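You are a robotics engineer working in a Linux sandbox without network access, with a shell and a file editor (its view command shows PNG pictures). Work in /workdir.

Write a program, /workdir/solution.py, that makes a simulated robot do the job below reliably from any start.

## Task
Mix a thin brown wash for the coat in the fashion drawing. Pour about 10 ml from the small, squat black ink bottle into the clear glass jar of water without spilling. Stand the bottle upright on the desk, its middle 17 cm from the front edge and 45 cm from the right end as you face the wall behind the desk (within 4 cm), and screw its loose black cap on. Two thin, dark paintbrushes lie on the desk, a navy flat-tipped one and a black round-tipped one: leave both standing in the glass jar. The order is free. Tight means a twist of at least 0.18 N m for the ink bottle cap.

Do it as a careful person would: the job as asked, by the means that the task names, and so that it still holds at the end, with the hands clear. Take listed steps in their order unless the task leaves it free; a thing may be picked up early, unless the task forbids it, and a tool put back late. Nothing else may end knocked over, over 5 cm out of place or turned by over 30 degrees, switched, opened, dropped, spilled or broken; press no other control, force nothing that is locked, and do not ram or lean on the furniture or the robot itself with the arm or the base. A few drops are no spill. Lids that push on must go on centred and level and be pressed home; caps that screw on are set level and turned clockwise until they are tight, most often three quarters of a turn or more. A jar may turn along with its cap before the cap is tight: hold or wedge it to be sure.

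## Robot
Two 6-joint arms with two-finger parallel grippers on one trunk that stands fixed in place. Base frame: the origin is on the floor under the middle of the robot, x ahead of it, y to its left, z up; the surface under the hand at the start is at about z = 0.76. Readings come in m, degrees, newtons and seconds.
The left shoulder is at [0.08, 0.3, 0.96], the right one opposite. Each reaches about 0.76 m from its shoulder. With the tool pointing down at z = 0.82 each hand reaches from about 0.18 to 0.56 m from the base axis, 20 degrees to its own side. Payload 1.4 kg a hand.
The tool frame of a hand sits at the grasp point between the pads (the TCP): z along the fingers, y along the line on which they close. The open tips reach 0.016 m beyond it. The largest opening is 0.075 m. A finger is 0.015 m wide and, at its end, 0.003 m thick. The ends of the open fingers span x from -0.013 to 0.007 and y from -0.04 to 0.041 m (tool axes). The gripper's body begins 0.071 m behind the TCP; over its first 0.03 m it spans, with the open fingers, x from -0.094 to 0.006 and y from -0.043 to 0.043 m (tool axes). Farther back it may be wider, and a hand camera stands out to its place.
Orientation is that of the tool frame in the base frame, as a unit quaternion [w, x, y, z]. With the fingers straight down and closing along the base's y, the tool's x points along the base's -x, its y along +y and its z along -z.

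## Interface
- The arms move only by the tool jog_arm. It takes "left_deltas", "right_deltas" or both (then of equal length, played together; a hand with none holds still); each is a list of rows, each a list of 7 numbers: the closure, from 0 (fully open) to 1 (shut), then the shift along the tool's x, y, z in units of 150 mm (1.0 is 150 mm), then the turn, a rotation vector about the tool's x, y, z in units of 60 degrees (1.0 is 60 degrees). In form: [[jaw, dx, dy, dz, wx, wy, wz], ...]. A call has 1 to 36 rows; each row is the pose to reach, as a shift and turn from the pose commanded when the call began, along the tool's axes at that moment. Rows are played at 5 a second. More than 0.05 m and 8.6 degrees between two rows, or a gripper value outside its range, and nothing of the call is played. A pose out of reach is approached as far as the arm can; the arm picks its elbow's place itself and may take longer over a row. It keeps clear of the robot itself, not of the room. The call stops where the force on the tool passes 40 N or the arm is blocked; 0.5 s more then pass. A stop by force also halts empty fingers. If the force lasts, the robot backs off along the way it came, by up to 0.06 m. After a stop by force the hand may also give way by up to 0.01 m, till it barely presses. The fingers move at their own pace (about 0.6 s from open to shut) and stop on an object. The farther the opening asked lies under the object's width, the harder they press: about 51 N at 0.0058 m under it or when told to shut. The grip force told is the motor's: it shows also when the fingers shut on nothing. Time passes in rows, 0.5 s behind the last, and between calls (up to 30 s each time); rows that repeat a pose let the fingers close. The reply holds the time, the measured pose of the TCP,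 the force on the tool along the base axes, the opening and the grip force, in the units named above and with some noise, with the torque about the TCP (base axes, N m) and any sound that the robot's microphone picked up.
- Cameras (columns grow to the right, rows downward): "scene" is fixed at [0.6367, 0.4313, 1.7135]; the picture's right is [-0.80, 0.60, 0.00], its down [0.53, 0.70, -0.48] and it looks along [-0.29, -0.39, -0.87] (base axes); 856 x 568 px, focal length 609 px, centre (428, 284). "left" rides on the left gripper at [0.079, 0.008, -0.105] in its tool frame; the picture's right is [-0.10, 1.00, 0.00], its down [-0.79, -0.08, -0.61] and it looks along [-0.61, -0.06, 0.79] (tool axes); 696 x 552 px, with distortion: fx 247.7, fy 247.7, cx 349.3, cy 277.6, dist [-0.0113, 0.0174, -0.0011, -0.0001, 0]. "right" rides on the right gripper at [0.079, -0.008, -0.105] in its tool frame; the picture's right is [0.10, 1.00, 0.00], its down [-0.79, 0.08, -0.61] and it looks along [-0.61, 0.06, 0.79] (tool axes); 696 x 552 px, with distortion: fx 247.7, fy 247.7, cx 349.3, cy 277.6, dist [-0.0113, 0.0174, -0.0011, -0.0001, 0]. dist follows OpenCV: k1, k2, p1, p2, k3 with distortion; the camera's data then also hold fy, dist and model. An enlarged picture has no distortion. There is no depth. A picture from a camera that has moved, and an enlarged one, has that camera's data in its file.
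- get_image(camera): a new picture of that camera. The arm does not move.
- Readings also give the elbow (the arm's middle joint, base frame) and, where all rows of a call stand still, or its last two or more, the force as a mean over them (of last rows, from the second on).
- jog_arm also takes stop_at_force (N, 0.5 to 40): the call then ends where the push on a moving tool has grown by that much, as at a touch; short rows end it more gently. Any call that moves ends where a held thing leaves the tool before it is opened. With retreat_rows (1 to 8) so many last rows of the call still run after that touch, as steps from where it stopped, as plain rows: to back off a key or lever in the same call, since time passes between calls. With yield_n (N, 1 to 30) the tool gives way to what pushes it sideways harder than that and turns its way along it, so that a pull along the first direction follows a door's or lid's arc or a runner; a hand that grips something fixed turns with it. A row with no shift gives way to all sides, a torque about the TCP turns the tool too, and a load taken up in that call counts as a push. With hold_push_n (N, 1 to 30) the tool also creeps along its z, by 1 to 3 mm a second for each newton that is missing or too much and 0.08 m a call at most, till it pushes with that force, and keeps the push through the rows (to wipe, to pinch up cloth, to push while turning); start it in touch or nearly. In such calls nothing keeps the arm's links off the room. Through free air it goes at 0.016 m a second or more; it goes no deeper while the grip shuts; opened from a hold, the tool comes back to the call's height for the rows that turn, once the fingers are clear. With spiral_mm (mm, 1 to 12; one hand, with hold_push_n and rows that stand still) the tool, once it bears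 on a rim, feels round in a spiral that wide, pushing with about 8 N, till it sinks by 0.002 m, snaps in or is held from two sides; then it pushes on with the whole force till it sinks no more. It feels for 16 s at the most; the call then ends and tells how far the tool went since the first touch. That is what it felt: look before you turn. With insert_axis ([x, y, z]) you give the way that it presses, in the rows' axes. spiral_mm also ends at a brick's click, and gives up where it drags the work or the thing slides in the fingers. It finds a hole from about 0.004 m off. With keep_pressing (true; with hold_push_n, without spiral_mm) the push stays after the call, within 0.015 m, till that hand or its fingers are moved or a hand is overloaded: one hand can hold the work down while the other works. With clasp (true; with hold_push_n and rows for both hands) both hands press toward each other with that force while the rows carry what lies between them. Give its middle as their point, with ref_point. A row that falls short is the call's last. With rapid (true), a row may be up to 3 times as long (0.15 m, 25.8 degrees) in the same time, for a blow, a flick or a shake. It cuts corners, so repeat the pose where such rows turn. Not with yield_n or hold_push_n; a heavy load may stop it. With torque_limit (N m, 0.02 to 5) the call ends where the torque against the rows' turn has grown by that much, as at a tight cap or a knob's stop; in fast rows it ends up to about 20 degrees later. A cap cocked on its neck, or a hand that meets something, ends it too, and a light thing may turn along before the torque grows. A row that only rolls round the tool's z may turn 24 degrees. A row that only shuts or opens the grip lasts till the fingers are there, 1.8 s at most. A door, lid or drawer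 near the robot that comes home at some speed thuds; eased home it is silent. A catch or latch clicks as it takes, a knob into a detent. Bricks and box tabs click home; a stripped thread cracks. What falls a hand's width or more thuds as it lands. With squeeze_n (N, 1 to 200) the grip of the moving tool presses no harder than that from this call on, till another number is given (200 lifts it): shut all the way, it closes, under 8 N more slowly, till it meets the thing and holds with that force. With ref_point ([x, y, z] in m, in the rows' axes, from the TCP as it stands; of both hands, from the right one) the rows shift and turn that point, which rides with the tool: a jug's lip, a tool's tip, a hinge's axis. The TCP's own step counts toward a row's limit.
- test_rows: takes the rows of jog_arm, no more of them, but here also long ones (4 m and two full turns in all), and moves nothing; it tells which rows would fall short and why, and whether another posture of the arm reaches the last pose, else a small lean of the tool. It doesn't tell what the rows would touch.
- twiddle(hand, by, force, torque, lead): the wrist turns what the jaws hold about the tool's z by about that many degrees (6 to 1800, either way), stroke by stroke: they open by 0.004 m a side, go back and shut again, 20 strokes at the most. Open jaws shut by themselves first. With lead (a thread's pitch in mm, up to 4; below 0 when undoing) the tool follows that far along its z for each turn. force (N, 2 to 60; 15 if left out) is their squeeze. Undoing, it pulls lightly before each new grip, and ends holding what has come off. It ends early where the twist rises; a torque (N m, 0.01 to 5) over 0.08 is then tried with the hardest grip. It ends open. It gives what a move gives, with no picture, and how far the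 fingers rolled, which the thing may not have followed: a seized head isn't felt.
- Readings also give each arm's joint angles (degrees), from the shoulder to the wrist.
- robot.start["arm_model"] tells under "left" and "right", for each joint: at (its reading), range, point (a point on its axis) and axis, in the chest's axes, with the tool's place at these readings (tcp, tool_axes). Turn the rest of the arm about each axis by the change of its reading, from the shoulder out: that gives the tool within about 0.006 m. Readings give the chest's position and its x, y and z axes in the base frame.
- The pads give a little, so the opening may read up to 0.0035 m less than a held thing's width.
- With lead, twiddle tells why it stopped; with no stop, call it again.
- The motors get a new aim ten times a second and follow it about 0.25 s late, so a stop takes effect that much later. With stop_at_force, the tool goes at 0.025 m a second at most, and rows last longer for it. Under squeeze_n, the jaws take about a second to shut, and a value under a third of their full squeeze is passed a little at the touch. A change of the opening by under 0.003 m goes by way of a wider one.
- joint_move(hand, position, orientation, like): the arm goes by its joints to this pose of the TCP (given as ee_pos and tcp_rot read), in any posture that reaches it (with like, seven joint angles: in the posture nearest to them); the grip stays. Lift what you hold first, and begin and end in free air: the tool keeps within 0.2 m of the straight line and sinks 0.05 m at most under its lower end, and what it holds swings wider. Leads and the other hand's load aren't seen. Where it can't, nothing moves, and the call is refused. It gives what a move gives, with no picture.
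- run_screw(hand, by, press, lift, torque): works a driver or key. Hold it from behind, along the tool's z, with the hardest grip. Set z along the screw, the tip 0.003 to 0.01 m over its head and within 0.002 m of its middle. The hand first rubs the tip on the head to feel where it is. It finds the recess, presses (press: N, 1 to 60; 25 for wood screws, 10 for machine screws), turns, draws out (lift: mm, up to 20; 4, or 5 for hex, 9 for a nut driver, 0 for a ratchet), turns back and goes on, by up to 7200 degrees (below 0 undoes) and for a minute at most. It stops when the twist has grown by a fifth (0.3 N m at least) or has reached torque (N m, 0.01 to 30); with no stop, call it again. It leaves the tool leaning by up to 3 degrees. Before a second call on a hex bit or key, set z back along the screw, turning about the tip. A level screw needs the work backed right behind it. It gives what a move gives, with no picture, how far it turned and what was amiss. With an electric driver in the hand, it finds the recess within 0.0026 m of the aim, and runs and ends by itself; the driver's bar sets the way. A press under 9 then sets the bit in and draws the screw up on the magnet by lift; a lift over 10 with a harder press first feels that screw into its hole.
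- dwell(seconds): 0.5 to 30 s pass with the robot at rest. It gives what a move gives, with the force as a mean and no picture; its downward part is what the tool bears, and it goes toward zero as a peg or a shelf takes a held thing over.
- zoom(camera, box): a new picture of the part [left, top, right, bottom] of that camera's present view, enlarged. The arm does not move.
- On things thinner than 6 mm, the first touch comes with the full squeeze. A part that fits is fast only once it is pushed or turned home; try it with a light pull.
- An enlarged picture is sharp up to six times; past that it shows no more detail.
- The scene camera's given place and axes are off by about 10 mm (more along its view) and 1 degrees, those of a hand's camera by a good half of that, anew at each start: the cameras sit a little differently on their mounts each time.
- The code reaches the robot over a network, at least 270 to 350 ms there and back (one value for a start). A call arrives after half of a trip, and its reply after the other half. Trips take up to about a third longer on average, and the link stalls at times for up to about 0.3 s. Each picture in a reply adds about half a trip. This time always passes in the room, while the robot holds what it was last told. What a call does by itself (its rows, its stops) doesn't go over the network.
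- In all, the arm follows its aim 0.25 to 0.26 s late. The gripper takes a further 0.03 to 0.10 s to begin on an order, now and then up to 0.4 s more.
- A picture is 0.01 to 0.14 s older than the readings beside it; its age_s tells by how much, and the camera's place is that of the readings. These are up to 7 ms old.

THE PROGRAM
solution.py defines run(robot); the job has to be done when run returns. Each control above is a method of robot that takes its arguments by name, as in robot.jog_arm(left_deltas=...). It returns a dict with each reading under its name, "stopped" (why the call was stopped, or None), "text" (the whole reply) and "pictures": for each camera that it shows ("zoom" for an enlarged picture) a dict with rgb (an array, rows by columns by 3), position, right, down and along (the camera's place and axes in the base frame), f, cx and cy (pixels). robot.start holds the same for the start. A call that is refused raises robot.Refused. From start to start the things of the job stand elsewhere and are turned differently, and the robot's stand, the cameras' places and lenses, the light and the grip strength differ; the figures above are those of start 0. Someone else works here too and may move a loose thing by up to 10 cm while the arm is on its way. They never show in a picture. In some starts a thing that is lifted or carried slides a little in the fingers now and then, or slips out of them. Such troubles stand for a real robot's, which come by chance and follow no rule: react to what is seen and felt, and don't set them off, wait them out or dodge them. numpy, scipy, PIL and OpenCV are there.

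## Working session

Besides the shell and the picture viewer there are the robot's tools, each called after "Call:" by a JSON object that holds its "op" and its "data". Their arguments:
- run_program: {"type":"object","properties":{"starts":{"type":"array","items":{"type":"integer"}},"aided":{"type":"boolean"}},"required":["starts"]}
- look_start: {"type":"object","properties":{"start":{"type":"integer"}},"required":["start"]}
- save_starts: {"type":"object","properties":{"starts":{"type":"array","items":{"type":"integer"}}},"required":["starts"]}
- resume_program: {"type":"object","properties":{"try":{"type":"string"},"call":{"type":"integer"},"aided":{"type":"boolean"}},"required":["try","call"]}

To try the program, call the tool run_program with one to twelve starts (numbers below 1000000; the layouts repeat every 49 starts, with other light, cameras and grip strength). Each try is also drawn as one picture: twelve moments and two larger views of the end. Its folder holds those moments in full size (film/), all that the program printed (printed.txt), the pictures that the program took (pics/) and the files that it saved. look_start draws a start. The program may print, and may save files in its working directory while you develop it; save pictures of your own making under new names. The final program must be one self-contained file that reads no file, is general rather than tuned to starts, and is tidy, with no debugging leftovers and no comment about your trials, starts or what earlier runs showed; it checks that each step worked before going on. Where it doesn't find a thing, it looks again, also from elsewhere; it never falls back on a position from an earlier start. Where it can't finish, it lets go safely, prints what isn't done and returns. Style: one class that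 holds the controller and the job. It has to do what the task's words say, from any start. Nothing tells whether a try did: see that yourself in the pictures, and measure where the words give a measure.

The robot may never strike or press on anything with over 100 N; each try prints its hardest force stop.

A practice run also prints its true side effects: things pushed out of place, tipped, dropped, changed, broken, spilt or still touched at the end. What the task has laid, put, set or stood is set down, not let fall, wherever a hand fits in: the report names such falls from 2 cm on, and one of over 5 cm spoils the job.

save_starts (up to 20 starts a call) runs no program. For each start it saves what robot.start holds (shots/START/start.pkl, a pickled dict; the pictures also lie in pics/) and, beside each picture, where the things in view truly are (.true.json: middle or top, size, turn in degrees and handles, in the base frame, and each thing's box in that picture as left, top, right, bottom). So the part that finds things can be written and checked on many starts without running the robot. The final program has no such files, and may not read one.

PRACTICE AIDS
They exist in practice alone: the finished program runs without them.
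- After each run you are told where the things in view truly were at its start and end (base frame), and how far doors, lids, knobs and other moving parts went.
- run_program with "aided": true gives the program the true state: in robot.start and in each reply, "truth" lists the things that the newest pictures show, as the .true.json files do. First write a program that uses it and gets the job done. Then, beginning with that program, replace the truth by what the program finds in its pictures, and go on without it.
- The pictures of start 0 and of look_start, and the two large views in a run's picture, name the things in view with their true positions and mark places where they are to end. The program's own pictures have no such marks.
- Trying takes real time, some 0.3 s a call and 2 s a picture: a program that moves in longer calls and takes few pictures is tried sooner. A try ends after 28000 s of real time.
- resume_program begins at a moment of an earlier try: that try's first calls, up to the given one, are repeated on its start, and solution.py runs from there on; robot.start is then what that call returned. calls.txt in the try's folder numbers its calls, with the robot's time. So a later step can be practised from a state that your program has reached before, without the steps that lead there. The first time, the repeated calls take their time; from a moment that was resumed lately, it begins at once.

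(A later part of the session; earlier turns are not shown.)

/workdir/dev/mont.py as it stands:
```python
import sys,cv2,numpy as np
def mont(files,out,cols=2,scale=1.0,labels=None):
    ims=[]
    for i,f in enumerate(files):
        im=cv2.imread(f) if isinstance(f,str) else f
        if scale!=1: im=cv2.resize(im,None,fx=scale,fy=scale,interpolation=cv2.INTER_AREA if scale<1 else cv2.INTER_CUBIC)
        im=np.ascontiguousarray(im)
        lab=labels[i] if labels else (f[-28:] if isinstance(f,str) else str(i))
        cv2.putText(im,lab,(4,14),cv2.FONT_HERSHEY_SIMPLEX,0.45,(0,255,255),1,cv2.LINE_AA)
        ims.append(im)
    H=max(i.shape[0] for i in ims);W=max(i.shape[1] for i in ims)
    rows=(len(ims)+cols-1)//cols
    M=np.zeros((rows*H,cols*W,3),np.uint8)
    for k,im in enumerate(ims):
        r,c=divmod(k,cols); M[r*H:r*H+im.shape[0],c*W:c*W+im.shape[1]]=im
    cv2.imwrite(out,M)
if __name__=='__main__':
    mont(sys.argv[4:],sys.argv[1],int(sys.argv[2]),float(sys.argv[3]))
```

View /workdir/view/a.png

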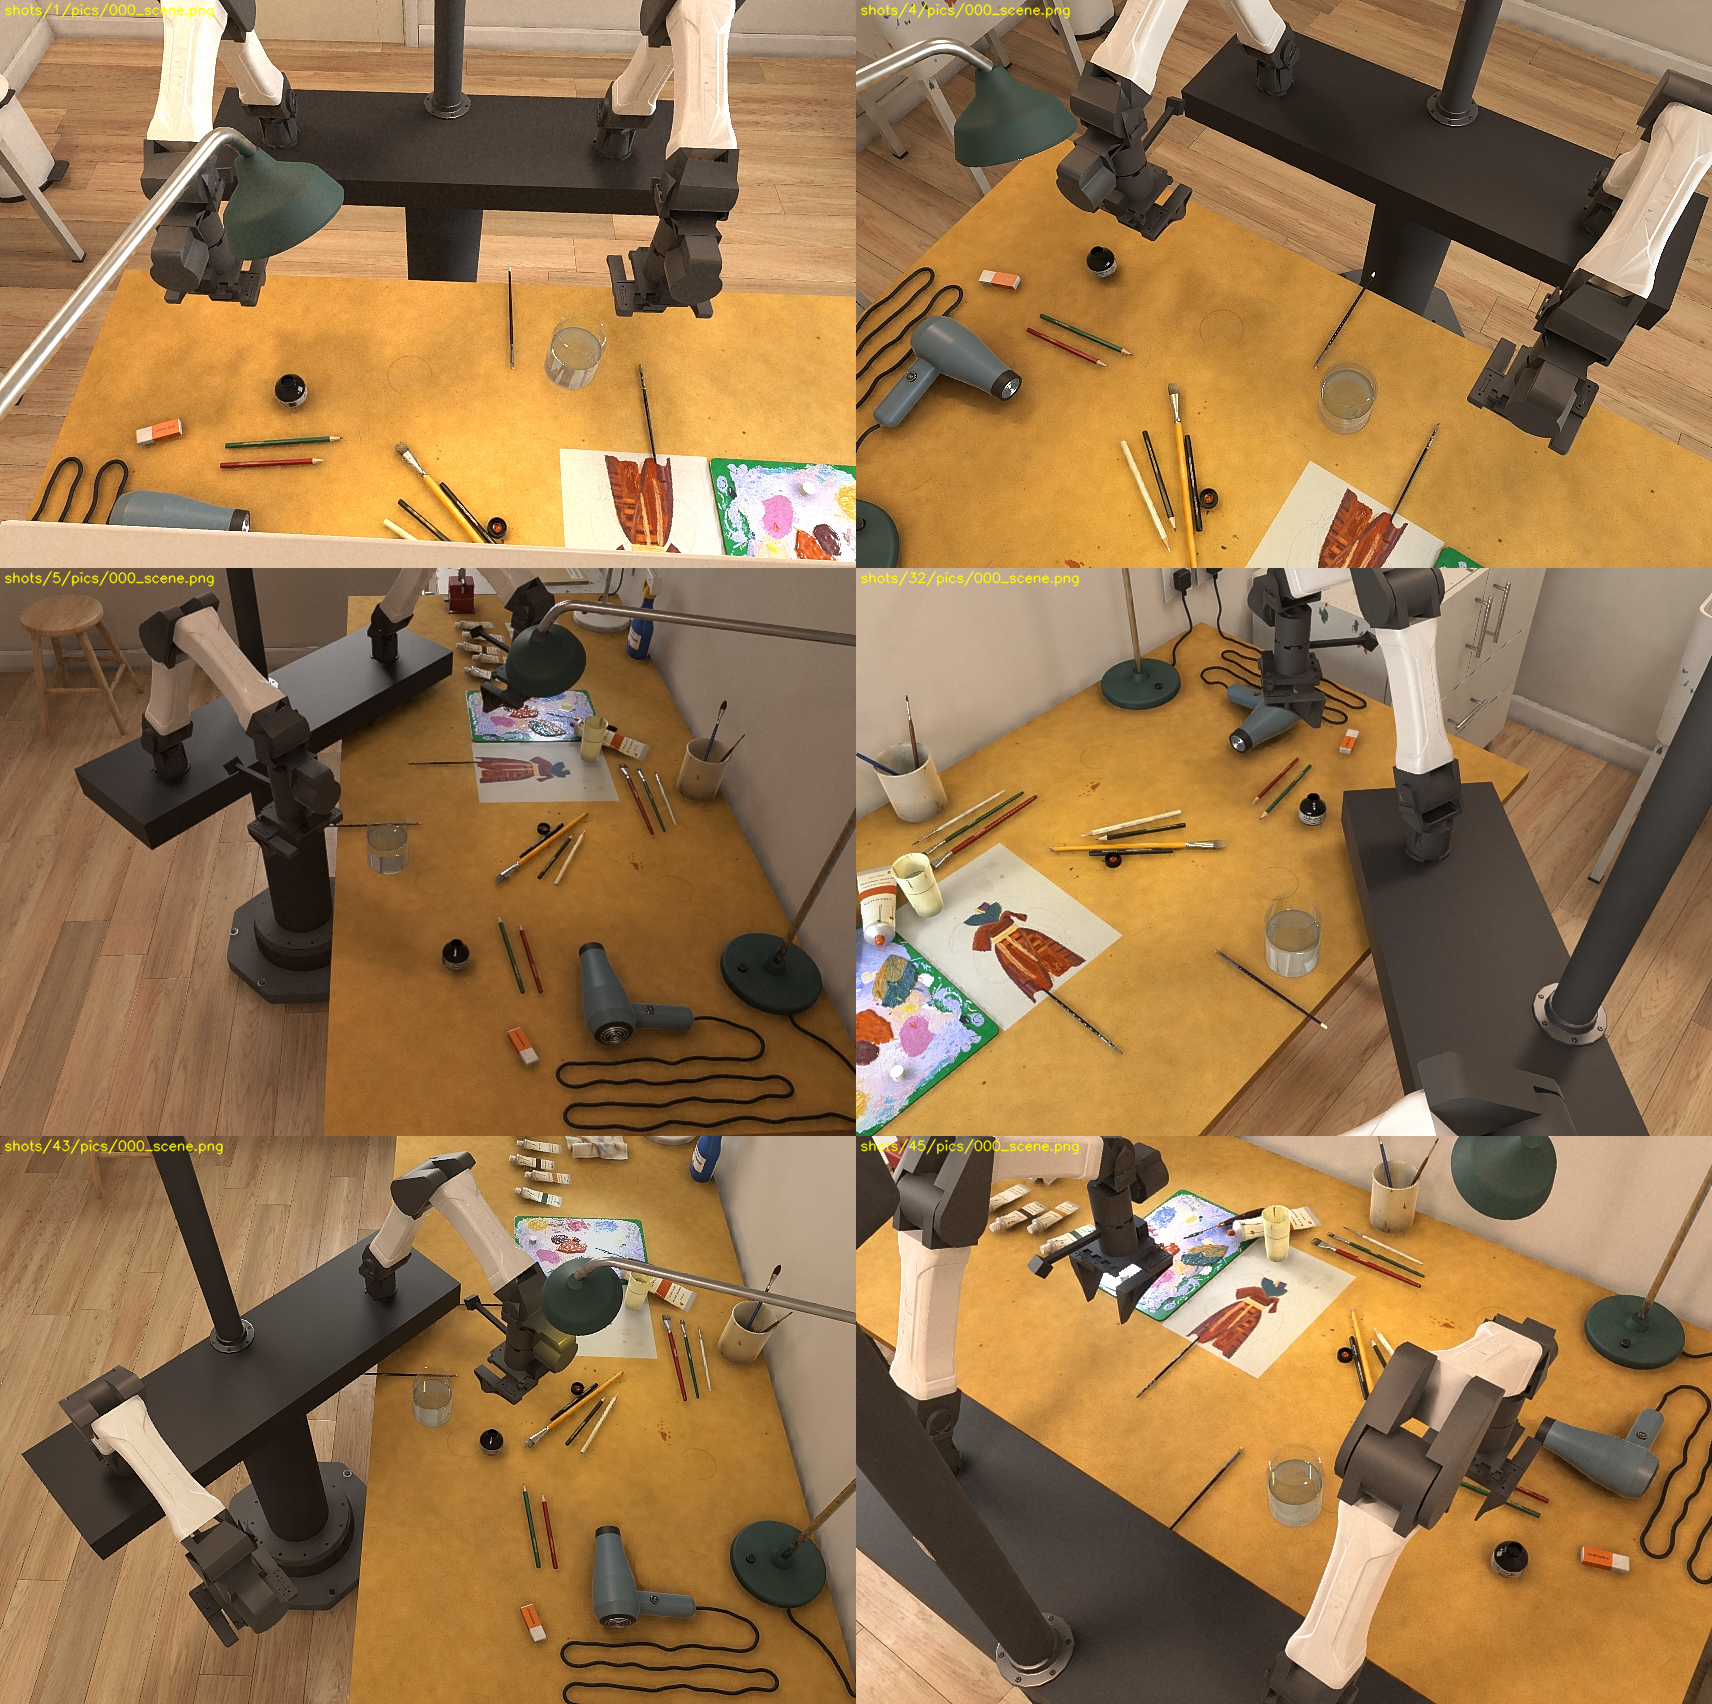

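```bash
cd /workdir; python3 dev/mont.py view/a.png 4 0.55 $(for i in $(seq 0 23); do echo shots/$i/pics/000_scene.png; done); python3 dev/mont.py view/b.png 4 0.55 $(for i in $(seq 24 51); do echo shots/$i/pics/000_scene.png; done)
cat > dev/summ2.py <<'E'
import json,pickle,sys,numpy as np
allobj={}
for s in range(52):
    d={}
    for c in ['scene','left','right']:
        for x in json.load(open(f'shots/{s}/pics/000_{c}.true.json'))['things']: d.setdefault(x['name'],x)
    st=pickle.load(open(f'shots/{s}/start.pkl','rb'))
    k=d['front right of the desk']; a=np.radians(k['yaw']+90); R=np.array([[np.cos(a),-np.sin(a)],[np.sin(a),np.cos(a)]])
    o=np.array(k['top'][:2])-R@np.array([0.13,0.3])
    # desk frame: origin front right corner, x into desk, y left
    for n,x in d.items():
        c=x.get('centre',x.get('top'))
        p=R.T@(np.array(c[:2])-o)
        allobj.setdefault(n,[]).append([*p,c[2],(x.get('yaw',0)-np.degrees(a)+180)%360-180]+list(x.get('size',[0,0,0])+[0])[:3])
    b=R.T@(-o); sc=st['pictures']['scene']
    print(s,'base in desk',b.round(3),round(-np.degrees(a)),'cam',sc['position'].round(2),sc['f'],sc['rgb'].shape,st['pictures']['left']['f'],st['pictures']['right']['f'],st['pictures']['left']['rgb'].shape,st['left_ee_pos'],st['right_ee_pos'])
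for n,v in allobj.items():
    v=np.array(v); print(f'{n:35s}',len(v),v.min(0)[:4].round(3),v.max(0)[:4].round(3),v[:,4:].min(0),v[:,4:].max(0))
E
python3 dev/summ2.py
```

```text
0 base in desk [-0.25  0.55] 0 cam [0.64 0.43 1.71] 609.1 (568, 856, 3) 247.7 247.7 (552, 696, 3) [0.3951, 0.3023, 0.8876] [0.3944, -0.2999, 0.8842]
1 base in desk [-0.3   0.55] 0 cam [1.   0.01 1.7 ] 671.8 (568, 856, 3) 247.7 247.7 (552, 696, 3) [0.3947, 0.2991, 0.8902] [0.3964, -0.3022, 0.8842]
2 base in desk [-0.3  0.6] 0 cam [0.82 0.45 1.59] 572.9 (568, 856, 3) 247.7 247.7 (552, 696, 3) [0.3979, 0.3024, 0.8861] [0.3981, -0.3006, 0.8844]
3 base in desk [-0.25  0.55] 0 cam [0.85 0.52 1.51] 619.1 (568, 856, 3) 247.7 247.7 (552, 696, 3) [0.396, 0.2977, 0.8883] [0.3963, -0.3017, 0.8846]
4 base in desk [-0.3   0.65] 0 cam [0.86 0.21 1.74] 675.9 (568, 856, 3) 247.7 247.7 (552, 696, 3) [0.3959, 0.2997, 0.887] [0.398, -0.2994, 0.8842]
5 base in desk [-0.15  1.  ] -45 cam [ 1.21 -0.86  1.79] 751.2 (568, 856, 3) 247.7 247.7 (552, 696, 3) [0.3981, 0.3028, 0.8843] [0.397, -0.2999, 0.8844]
6 base in desk [-0.3   0.55] 0 cam [0.71 0.43 1.71] 591.5 (568, 856, 3) 247.7 247.7 (552, 696, 3) [0.3981, 0.3029, 0.8853] [0.397, -0.2991, 0.8844]
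7 base in desk [-0.25  0.6 ] 0 cam [0.71 0.54 1.53] 589.4 (568, 856, 3) 247.7 247.7 (552, 696, 3) [0.3986, 0.2974, 0.8854] [0.3967, -0.3002, 0.8843]
8 base in desk [-0.3   0.65] 0 cam [0.89 0.25 1.7 ] 699.0 (568, 856, 3) 247.7 247.7 (552, 696, 3) [0.397, 0.2994, 0.885] [0.3937, -0.3013, 0.8844]
9 base in desk [-0.15  1.  ] -45 cam [ 0.7  -0.66  1.74] 594.5 (568, 856, 3) 247.7 247.7 (552, 696, 3) [0.3934, 0.3018, 0.8883] [0.3975, -0.2993, 0.8844]
10 base in desk [-0.25  0.55] 0 cam [0.85 0.44 1.58] 616.9 (568, 856, 3) 247.7 247.7 (552, 696, 3) [0.3929, 0.3003, 0.889] [0.3984, -0.2975, 0.8842]
11 base in desk [-0.25  0.6 ] 0 cam [0.76 0.54 1.5 ] 611.3 (568, 856, 3) 247.7 247.7 (552, 696, 3) [0.3965, 0.3008, 0.8852] [0.3994, -0.2992, 0.8846]
12 base in desk [-0.25  0.6 ] 0 cam [0.94 0.06 1.69] 700.6 (568, 856, 3) 247.7 247.7 (552, 696, 3) [0.3956, 0.2972, 0.8873] [0.3975, -0.2994, 0.8843]
13 base in desk [-0.2   0.55] 0 cam [-0.15  0.5   1.54] 742.3 (568, 856, 3) 247.7 247.7 (552, 696, 3) [0.3971, 0.2987, 0.8848] [0.3988, -0.2995, 0.8844]
14 base in desk [-0.25  0.6 ] 0 cam [0.92 0.02 1.7 ] 657.6 (568, 856, 3) 247.7 247.7 (552, 696, 3) [0.396, 0.2984, 0.8857] [0.3974, -0.3008, 0.8847]
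15 base in desk [-0.25  0.6 ] 0 cam [0.87 0.13 1.71] 714.8 (568, 856, 3) 247.7 247.7 (552, 696, 3) [0.3969, 0.2977, 0.8852] [0.3975, -0.2999, 0.8843]
16 base in desk [-0.3   0.55] 0 cam [ 0.85 -0.65  1.54] 567.3 (568, 856, 3) 247.7 247.7 (552, 696, 3) [0.3977, 0.2989, 0.8849] [0.3983, -0.3036, 0.8845]
17 base in desk [-0.25  0.55] 0 cam [0.88 0.13 1.72] 685.9 (568, 856, 3) 247.7 247.7 (552, 696, 3) [0.3979, 0.2985, 0.8857] [0.3971, -0.2998, 0.8845]
18 base in desk [-0.25  0.55] 0 cam [0.83 0.41 1.63] 606.8 (568, 856, 3) 247.7 247.7 (552, 696, 3) [0.3941, 0.2987, 0.8869] [0.3986, -0.3035, 0.8843]
19 base in desk [-0.3  0.6] 0 cam [ 0.71 -0.87  1.45] 568.3 (568, 856, 3) 247.7 247.7 (552, 696, 3) [0.3967, 0.3003, 0.8861] [0.3072, -0.5603, 0.8878]
20 base in desk [-0.3   0.55] 0 cam [0.77 0.5  1.63] 598.3 (568, 856, 3) 247.7 247.7 (552, 696, 3) [0.3963, 0.3033, 0.8856] [0.3218, -0.5421, 0.887]
21 base in desk [-0.25  0.6 ] 0 cam [0.73 0.37 1.68] 645.2 (568, 856, 3) 247.7 247.7 (552, 696, 3) [0.3974, 0.3003, 0.8853] [0.3989, -0.3031, 0.8843]
22 base in desk [-0.25  0.55] 0 cam [0.77 0.44 1.65] 626.1 (568, 856, 3) 247.7 247.7 (552, 696, 3) [0.3996, 0.3, 0.8853] [0.3979, -0.3011, 0.8845]
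23 base in desk [-0.2  0.6] 0 cam [-0.02 -0.53  1.72] 620.1 (568, 856, 3) 247.7 247.7 (552, 696, 3) [0.3983, 0.3029, 0.886] [0.3981, -0.3006, 0.8845]
24 base in desk [-0.3  0.6] 0 cam [ 0.6  -0.74  1.66] 521.6 (568, 856, 3) 247.7 247.7 (552, 696, 3) [0.3971, 0.2994, 0.8866] [0.3225, -0.5409, 0.8867]
25 base in desk [-0.2   0.65] 0 cam [-0.49 -1.2   1.99] 780.3 (568, 856, 3) 247.7 247.7 (552, 696, 3) [0.3967, 0.3008, 0.8852] [0.3977, -0.2994, 0.8844]
26 base in desk [-0.25  0.6 ] 0 cam [-0.1  -0.81  1.92] 780.3 (568, 856, 3) 247.7 247.7 (552, 696, 3) [0.3936, 0.2982, 0.8907] [0.3968, -0.3, 0.8841]
27 base in desk [-0.25  0.6 ] 0 cam [ 0.92 -0.06  1.72] 725.8 (568, 856, 3) 247.7 247.7 (552, 696, 3) [0.3986, 0.3029, 0.8851] [0.3238, -0.5395, 0.8858]
28 base in desk [-0.15  1.  ] -45 cam [ 0.89 -0.79  2.04] 723.0 (568, 856, 3) 247.7 247.7 (552, 696, 3) [0.398, 0.3022, 0.8885] [0.3984, -0.3003, 0.8844]
29 base in desk [-0.15  1.  ] -45 cam [ 0.9  -0.84  1.45] 575.7 (568, 856, 3) 247.7 247.7 (552, 696, 3) [0.3986, 0.3009, 0.8857] [0.3969, -0.2999, 0.8846]
30 base in desk [-0.3  0.6] 0 cam [ 0.28 -0.66  1.73] 576.7 (568, 856, 3) 247.7 247.7 (552, 696, 3) [0.3979, 0.2975, 0.8856] [0.3056, -0.5581, 0.8868]
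31 base in desk [-0.25  0.65] 0 cam [0.8  0.52 1.5 ] 645.3 (568, 856, 3) 247.7 247.7 (552, 696, 3) [0.3984, 0.2973, 0.8848] [0.3944, -0.303, 0.8847]
32 base in desk [-0.25  0.55] 45 cam [0.37 0.47 1.68] 780.3 (568, 856, 3) 247.7 247.7 (552, 696, 3) [0.3966, 0.3004, 0.8876] [0.1885, -0.6276, 0.8816]
33 base in desk [-0.25  0.6 ] 0 cam [0.82 0.47 1.54] 658.9 (568, 856, 3) 247.7 247.7 (552, 696, 3) [0.3981, 0.3034, 0.885] [0.3965, -0.2994, 0.8841]
34 base in desk [-0.3  0.6] 0 cam [0.85 0.45 1.57] 579.2 (568, 856, 3) 247.7 247.7 (552, 696, 3) [0.398, 0.302, 0.8852] [0.3973, -0.302, 0.8842]
35 base in desk [-0.3   0.65] 0 cam [0.88 0.27 1.67] 632.9 (568, 856, 3) 247.7 247.7 (552, 696, 3) [0.3972, 0.2975, 0.885] [0.2765, -0.5802, 0.8867]
36 base in desk [-0.25  0.65] 0 cam [0.75 0.55 1.5 ] 639.1 (568, 856, 3) 247.7 247.7 (552, 696, 3) [0.3987, 0.299, 0.8852] [0.3967, -0.2999, 0.8846]
37 base in desk [-0.3  0.6] 0 cam [ 0.92 -0.76  1.45] 586.9 (568, 856, 3) 247.7 247.7 (552, 696, 3) [0.397, 0.3013, 0.8854] [0.3025, -0.5589, 0.8865]
38 base in desk [-0.3   0.65] 0 cam [ 0.43 -0.81  1.62] 556.9 (568, 856, 3) 247.7 247.7 (552, 696, 3) [0.3982, 0.2973, 0.8852] [0.2882, -0.577, 0.8856]
39 base in desk [-0.3   0.65] 0 cam [0.7  0.52 1.6 ] 661.1 (568, 856, 3) 247.7 247.7 (552, 696, 3) [0.3964, 0.3005, 0.8851] [0.3976, -0.3013, 0.8845]
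40 base in desk [-0.3  0.6] 0 cam [ 0.91 -0.9   1.84] 759.6 (568, 856, 3) 247.7 247.7 (552, 696, 3) [0.3989, 0.3007, 0.8849] [0.3981, -0.3031, 0.8847]
41 base in desk [-0.15  1.  ] -45 cam [ 1.22 -0.37  1.6 ] 508.5 (568, 856, 3) 247.7 247.7 (552, 696, 3) [0.3993, 0.3027, 0.8852] [0.3968, -0.2995, 0.8842]
42 base in desk [-0.2  0.6] 0 cam [-0.04  1.31  1.78] 780.3 (568, 856, 3) 247.7 247.7 (552, 696, 3) [0.3957, 0.2999, 0.8879] [0.3976, -0.2993, 0.8847]
43 base in desk [-0.25  0.65] -45 cam [ 0.91 -0.38  1.99] 745.8 (568, 856, 3) 247.7 247.7 (552, 696, 3) [0.3966, 0.3012, 0.8855] [0.3993, -0.3008, 0.8843]
44 base in desk [-0.3  0.6] 0 cam [0.87 0.26 1.7 ] 626.6 (568, 856, 3) 247.7 247.7 (552, 696, 3) [0.397, 0.302, 0.8848] [0.3128, -0.5546, 0.8876]
45 base in desk [-0.2   0.65] 0 cam [-0.14 -0.43  1.73] 780.3 (568, 856, 3) 247.7 247.7 (552, 696, 3) [0.3994, 0.3, 0.8858] [0.3968, -0.2999, 0.8846]
46 base in desk [-0.3  0.6] 0 cam [ 0.73 -0.87  1.48] 589.9 (568, 856, 3) 247.7 247.7 (552, 696, 3) [0.3978, 0.2976, 0.8857] [0.2996, -0.5612, 0.8857]
47 base in desk [-0.3   0.55] 0 cam [0.96 0.59 1.93] 780.3 (568, 856, 3) 247.7 247.7 (552, 696, 3) [0.3963, 0.3025, 0.8844] [0.398, -0.303, 0.8827]
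48 base in desk [-0.25  0.6 ] 0 cam [0.81 0.27 1.7 ] 652.2 (568, 856, 3) 247.7 247.7 (552, 696, 3) [0.3984, 0.3008, 0.8849] [0.3935, -0.2998, 0.8844]
49 base in desk [-0.25  0.55] 0 cam [0.61 0.44 1.72] 607.9 (568, 856, 3) 247.7 247.7 (552, 696, 3) [0.3959, 0.2997, 0.8877] [0.3943, -0.2997, 0.8843]
50 base in desk [-0.3   0.55] 0 cam [0.89 0.25 1.71] 680.2 (568, 856, 3) 247.7 247.7 (552, 696, 3) [0.3946, 0.2992, 0.8902] [0.3964, -0.3023, 0.8842]
51 base in desk [-0.3  0.6] 0 cam [0.89 0.14 1.73] 608.3 (568, 856, 3) 247.7 247.7 (552, 696, 3) [0.398, 0.2996, 0.8858] [0.3982, -0.2997, 0.8845]
ink bottle                          52 [   0.191    0.244    0.784 -180.   ] [  0.24    0.502   0.784 176.   ] [0.046 0.045 0.048] [0.046 0.045 0.048]
jar of clean water                  52 [ 7.80e-02  5.35e-01  8.14e-01 -1.77e+02] [  0.233   0.759   0.814 177.   ] [0.08  0.08  0.108] [0.08  0.08  0.108]
front right of the desk             52 [  0.13   0.3    0.76 -90.  ] [  0.13   0.3    0.76 -90.  ] [0.4 0.2 0. ] [0.4 0.2 0. ]
navy flat brush                     52 [ 6.90e-02  6.70e-01  7.63e-01 -9.00e+01] [ 7.00e-02  6.70e-01  7.63e-01 -9.00e+01] [0.006 0.005 0.201] [0.006 0.005 0.201]
black round brush                   52 [ 0.23   0.87   0.763 90.   ] [ 0.23   0.87   0.763 90.   ] [0.005 0.005 0.16 ] [0.005 0.005 0.16 ]
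green sketching pencil              47 [0.305 0.335 0.764 7.   ] [0.305 0.336 0.764 7.   ] [0.009 0.007 0.17 ] [0.009 0.007 0.17 ]
eraser                              46 [  0.3     0.149   0.766 -70.   ] [  0.3     0.15    0.766 -70.   ] [0.062 0.022 0.012] [0.062 0.022 0.012]
blunt red pencil                    43 [0.337 0.325 0.764 6.   ] [0.338 0.325 0.764 6.   ] [0.009 0.007 0.15 ] [0.009 0.007 0.15 ]
cap of the burnt sienna tube        30 [  0.343   1.069   0.772 -90.   ] [  0.344   1.069   0.772 -90.   ] [0.017 0.016 0.014] [0.017 0.016 0.014]
hair dryer                          38 [  0.485   0.229   0.787 -91.   ] [  0.486   0.229   0.787 -91.   ] [0.164 0.175 0.076] [0.164 0.175 0.076]
coat study                          51 [  0.445   0.838   0.76  -45.   ] [0.445 0.838 0.76  0.   ] [0. 0. 0.] [0. 0. 0.]
ink bottle cap                      42 [  0.414   0.642   0.766 -90.   ] [  0.414   0.642   0.766 -90.   ] [0.027 0.026 0.012] [0.027 0.026 0.012]
hair dryer's key                    26 [0.499 0.183 0.804 0.   ] [ 0.5    0.184  0.804 45.   ] [0. 0. 0.] [0. 0. 0.]
navy fine liner                     32 [  0.406   0.61    0.765 -48.   ] [  0.406   0.61    0.765 -48.   ] [0.009 0.009 0.134] [0.009 0.009 0.134]
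long yellow brush                   39 [  0.406   0.593   0.765 132.   ] [  0.406   0.594   0.765 132.   ] [0.017 0.011 0.283] [0.017 0.011 0.283]
green paint palette                 50 [  0.455   1.052   0.762 -91.   ] [  0.455   1.052   0.762 -91.   ] [0.217 0.308 0.005] [0.217 0.308 0.005]
cap of the olive green tube         33 [   0.313    1.239    0.775 -101.   ] [   0.313    1.24     0.775 -101.   ] [0.015 0.015 0.014] [0.015 0.015 0.014]
tube of olive green paint           24 [   0.366    1.229    0.768 -101.   ] [   0.366    1.229    0.768 -101.   ] [0.04  0.027 0.115] [0.04  0.027 0.115]
charcoal pencil                     20 [  0.428   0.568   0.764 -37.   ] [  0.428   0.569   0.764 -37.   ] [0.009 0.007 0.15 ] [0.009 0.007 0.15 ]
rinse cup                           7 [  0.558   0.883   0.807 -90.   ] [  0.558   0.883   0.807 -90.   ] [0.052 0.051 0.094] [0.052 0.051 0.094]
tube of burnt sienna paint          5 [   0.61     0.931    0.776 -118.   ] [   0.61     0.931    0.776 -118.   ] [0.06  0.04  0.185] [0.06  0.04  0.185]
paint spatula                       5 [  0.566   1.013   0.772 -32.   ] [  0.566   1.013   0.772 -32.   ] [0.175 0.02  0.018] [0.175 0.02  0.018]
wide red brush                      6 [0.629 0.736 0.765 2.   ] [0.629 0.736 0.765 2.   ] [0.019 0.01  0.228] [0.019 0.01  0.228]
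hair dryer cord                     1 [ 0.555  0.066  0.767 45.   ] [ 0.555  0.066  0.767 45.   ] [0. 0. 0.] [0. 0. 0.]
white pastel pencil                 2 [  0.455   0.563   0.764 -30.   ] [  0.455   0.564   0.764 -30.   ] [0.009 0.007 0.17 ] [0.009 0.007 0.17 ]
warm lamp switch                    1 [ 0.684  0.27   0.785 45.   ] [ 0.684  0.27   0.785 45.   ] [0. 0. 0.] [0. 0. 0.]
cap of the yellow ochre tube        2 [  0.341   1.302   0.775 -88.   ] [  0.341   1.302   0.775 -88.   ] [0.015 0.015 0.014] [0.015 0.015 0.014]
green filbert brush                 1 [0.659 0.734 0.764 0.   ] [0.659 0.734 0.764 0.   ] [0.01  0.008 0.208] [0.01  0.008 0.208]
warm lamp head                      1 [  0.314   0.42    1.281 -45.   ] [  0.314   0.42    1.281 -45.   ] [0. 0. 0.] [0. 0. 0.]
```

View /workdir/view/a.png

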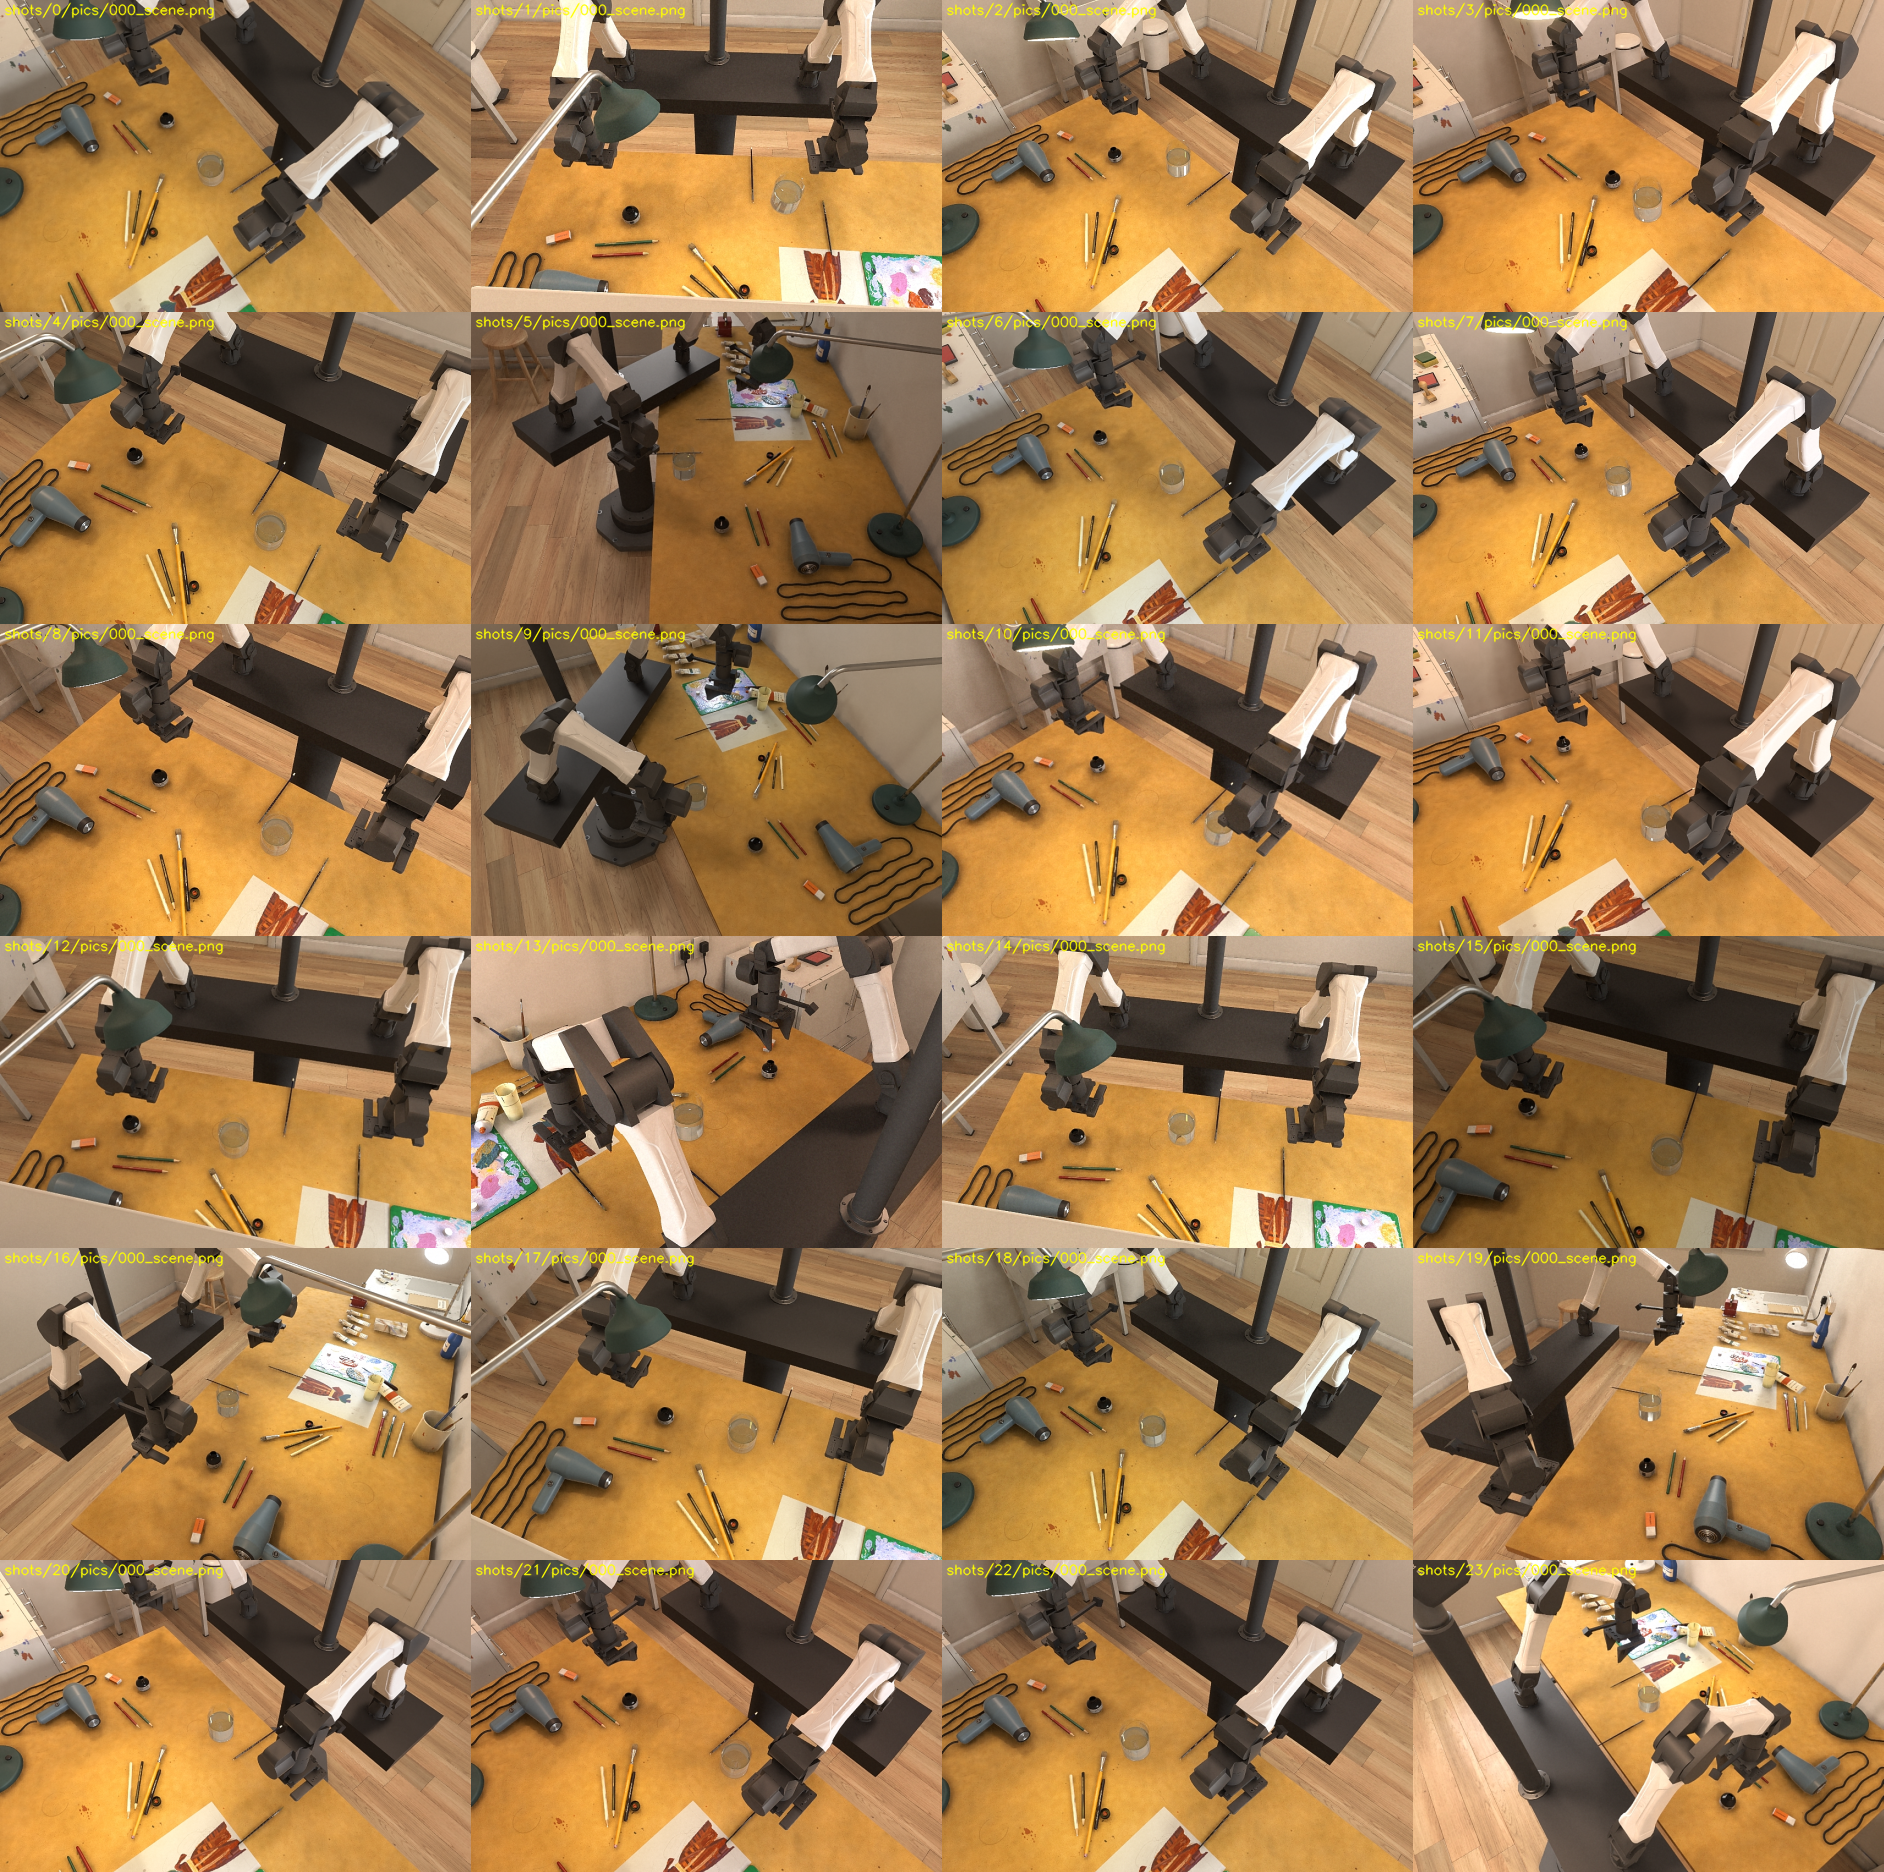

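View /workdir/view/b.png

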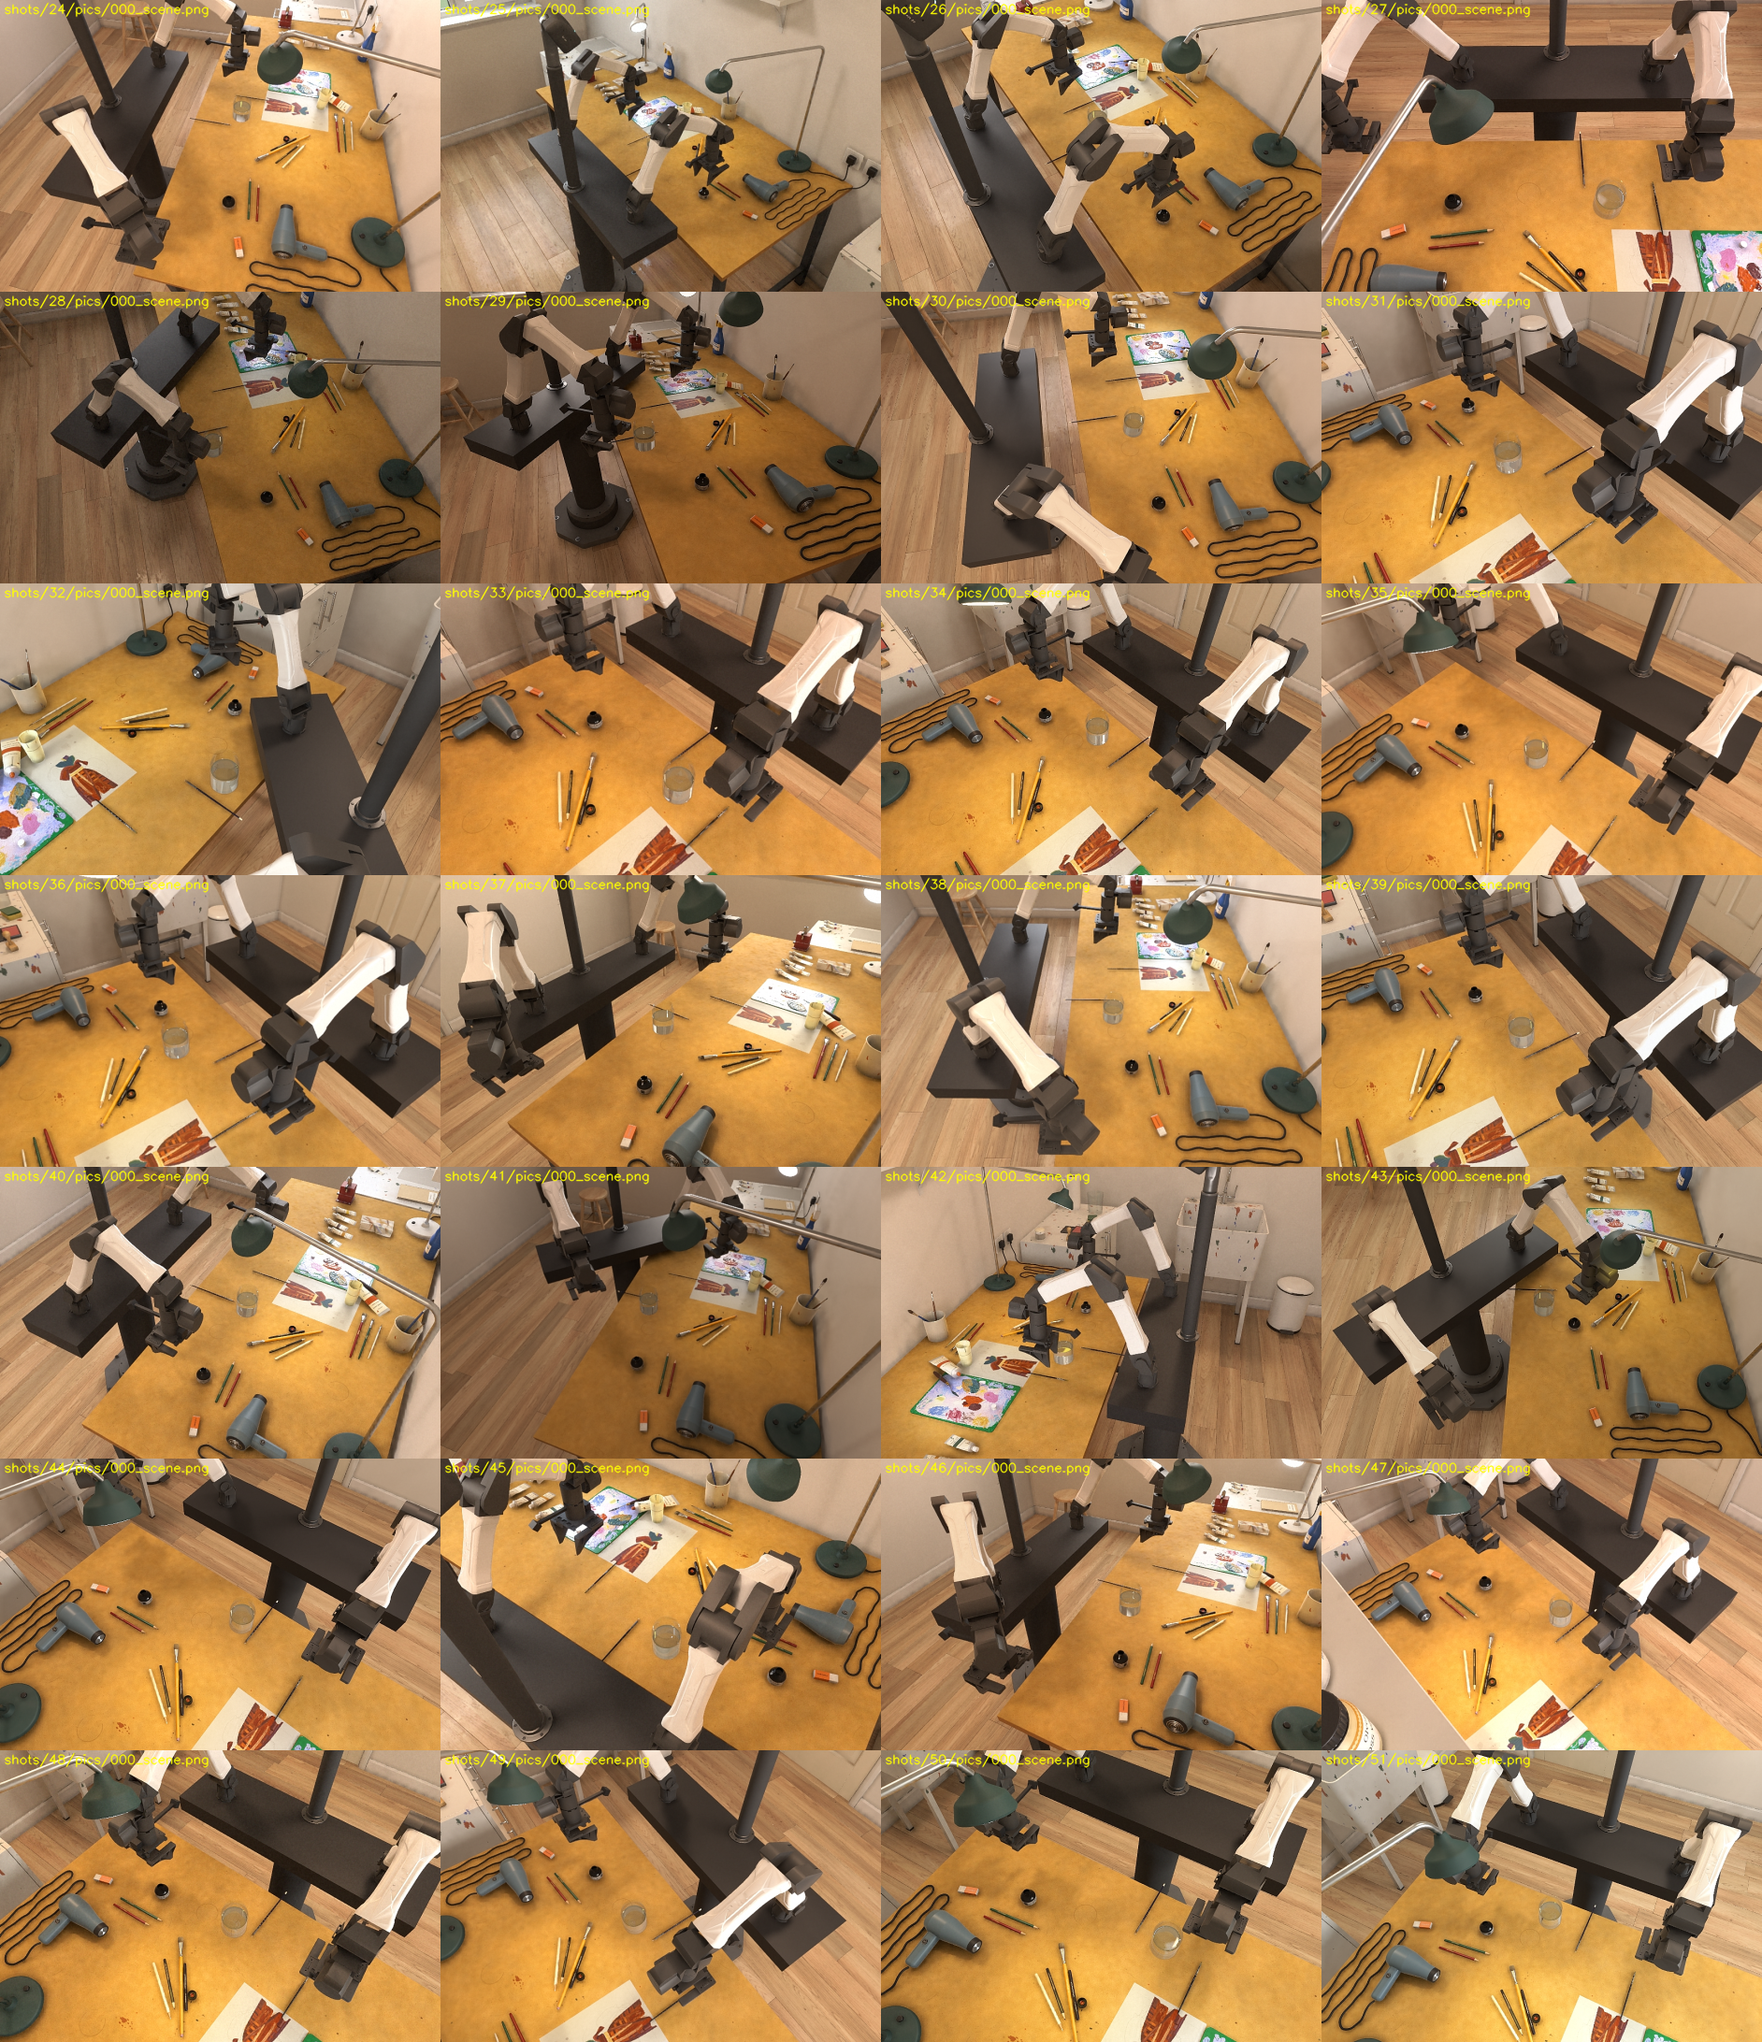

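```bash
cd /workdir; cat > solution.py <<'E'
import numpy as np, pickle, time, os
def run(robot):
    s=robot.start
    print(s.keys()); print([m for m in dir(robot) if not m.startswith('_')])
    for t in s['truth']: print(t)
    def zoom(cam,cx,cy,w):
        r=robot.zoom(camera=cam,box=[int(cx-w*0.75),int(cy-w/2),int(cx+w*0.75),int(cy+w/2)])
        p=r['pictures']['zoom']; print({k:(v if k!='rgb' else v.shape) for k,v in p.items()}); print(r['text'][:300])
    sc=s['pictures']['scene']
    def pr(P):
        d=np.array(P)-sc['position']; z=d@sc['along']; return sc['cx']+sc['f']*(d@sc['right'])/z, sc['cy']+sc['f']*(d@sc['down'])/z
    T={t['name']:t for t in s['truth']}
    for n,w in [('ink bottle',80),('jar of clean water',120),('ink bottle cap',80),('navy flat brush',120),('black round brush',120)]:
        zoom('scene',*pr(T[n]['centre']),w)
    zoom('scene',*pr(np.array(s['right_ee_pos'])+[0,0,0.08]),200)
    t=time.time()
    r=robot.jog_arm(left_deltas=[[0,0,0,-0.1,0,0,0],[0,0,0,-0.2,0,0,0]])
    print(time.time()-t, r.keys(), r['pictures'].keys()); print(r['text'])
    t=time.time()
    r=robot.dwell(seconds=0.5)
    print(time.time()-t, r.keys()); print(r['text'])
    t=time.time()
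    r=robot.get_image(camera='left')
    print(time.time()-t, r.keys()); print(r['text'])
    r=robot.test_rows(left_deltas=[[0,-2,0,0,0,0,0]])
    print(r.keys(), r['text'])
    t=time.time()
    r=robot.joint_move(hand='left',position=[0.4,0.3,0.95],orientation=[0,0,1,0])
    print(time.time()-t, r.keys()); print(r['text'])
E
```

```text
(no output)
```

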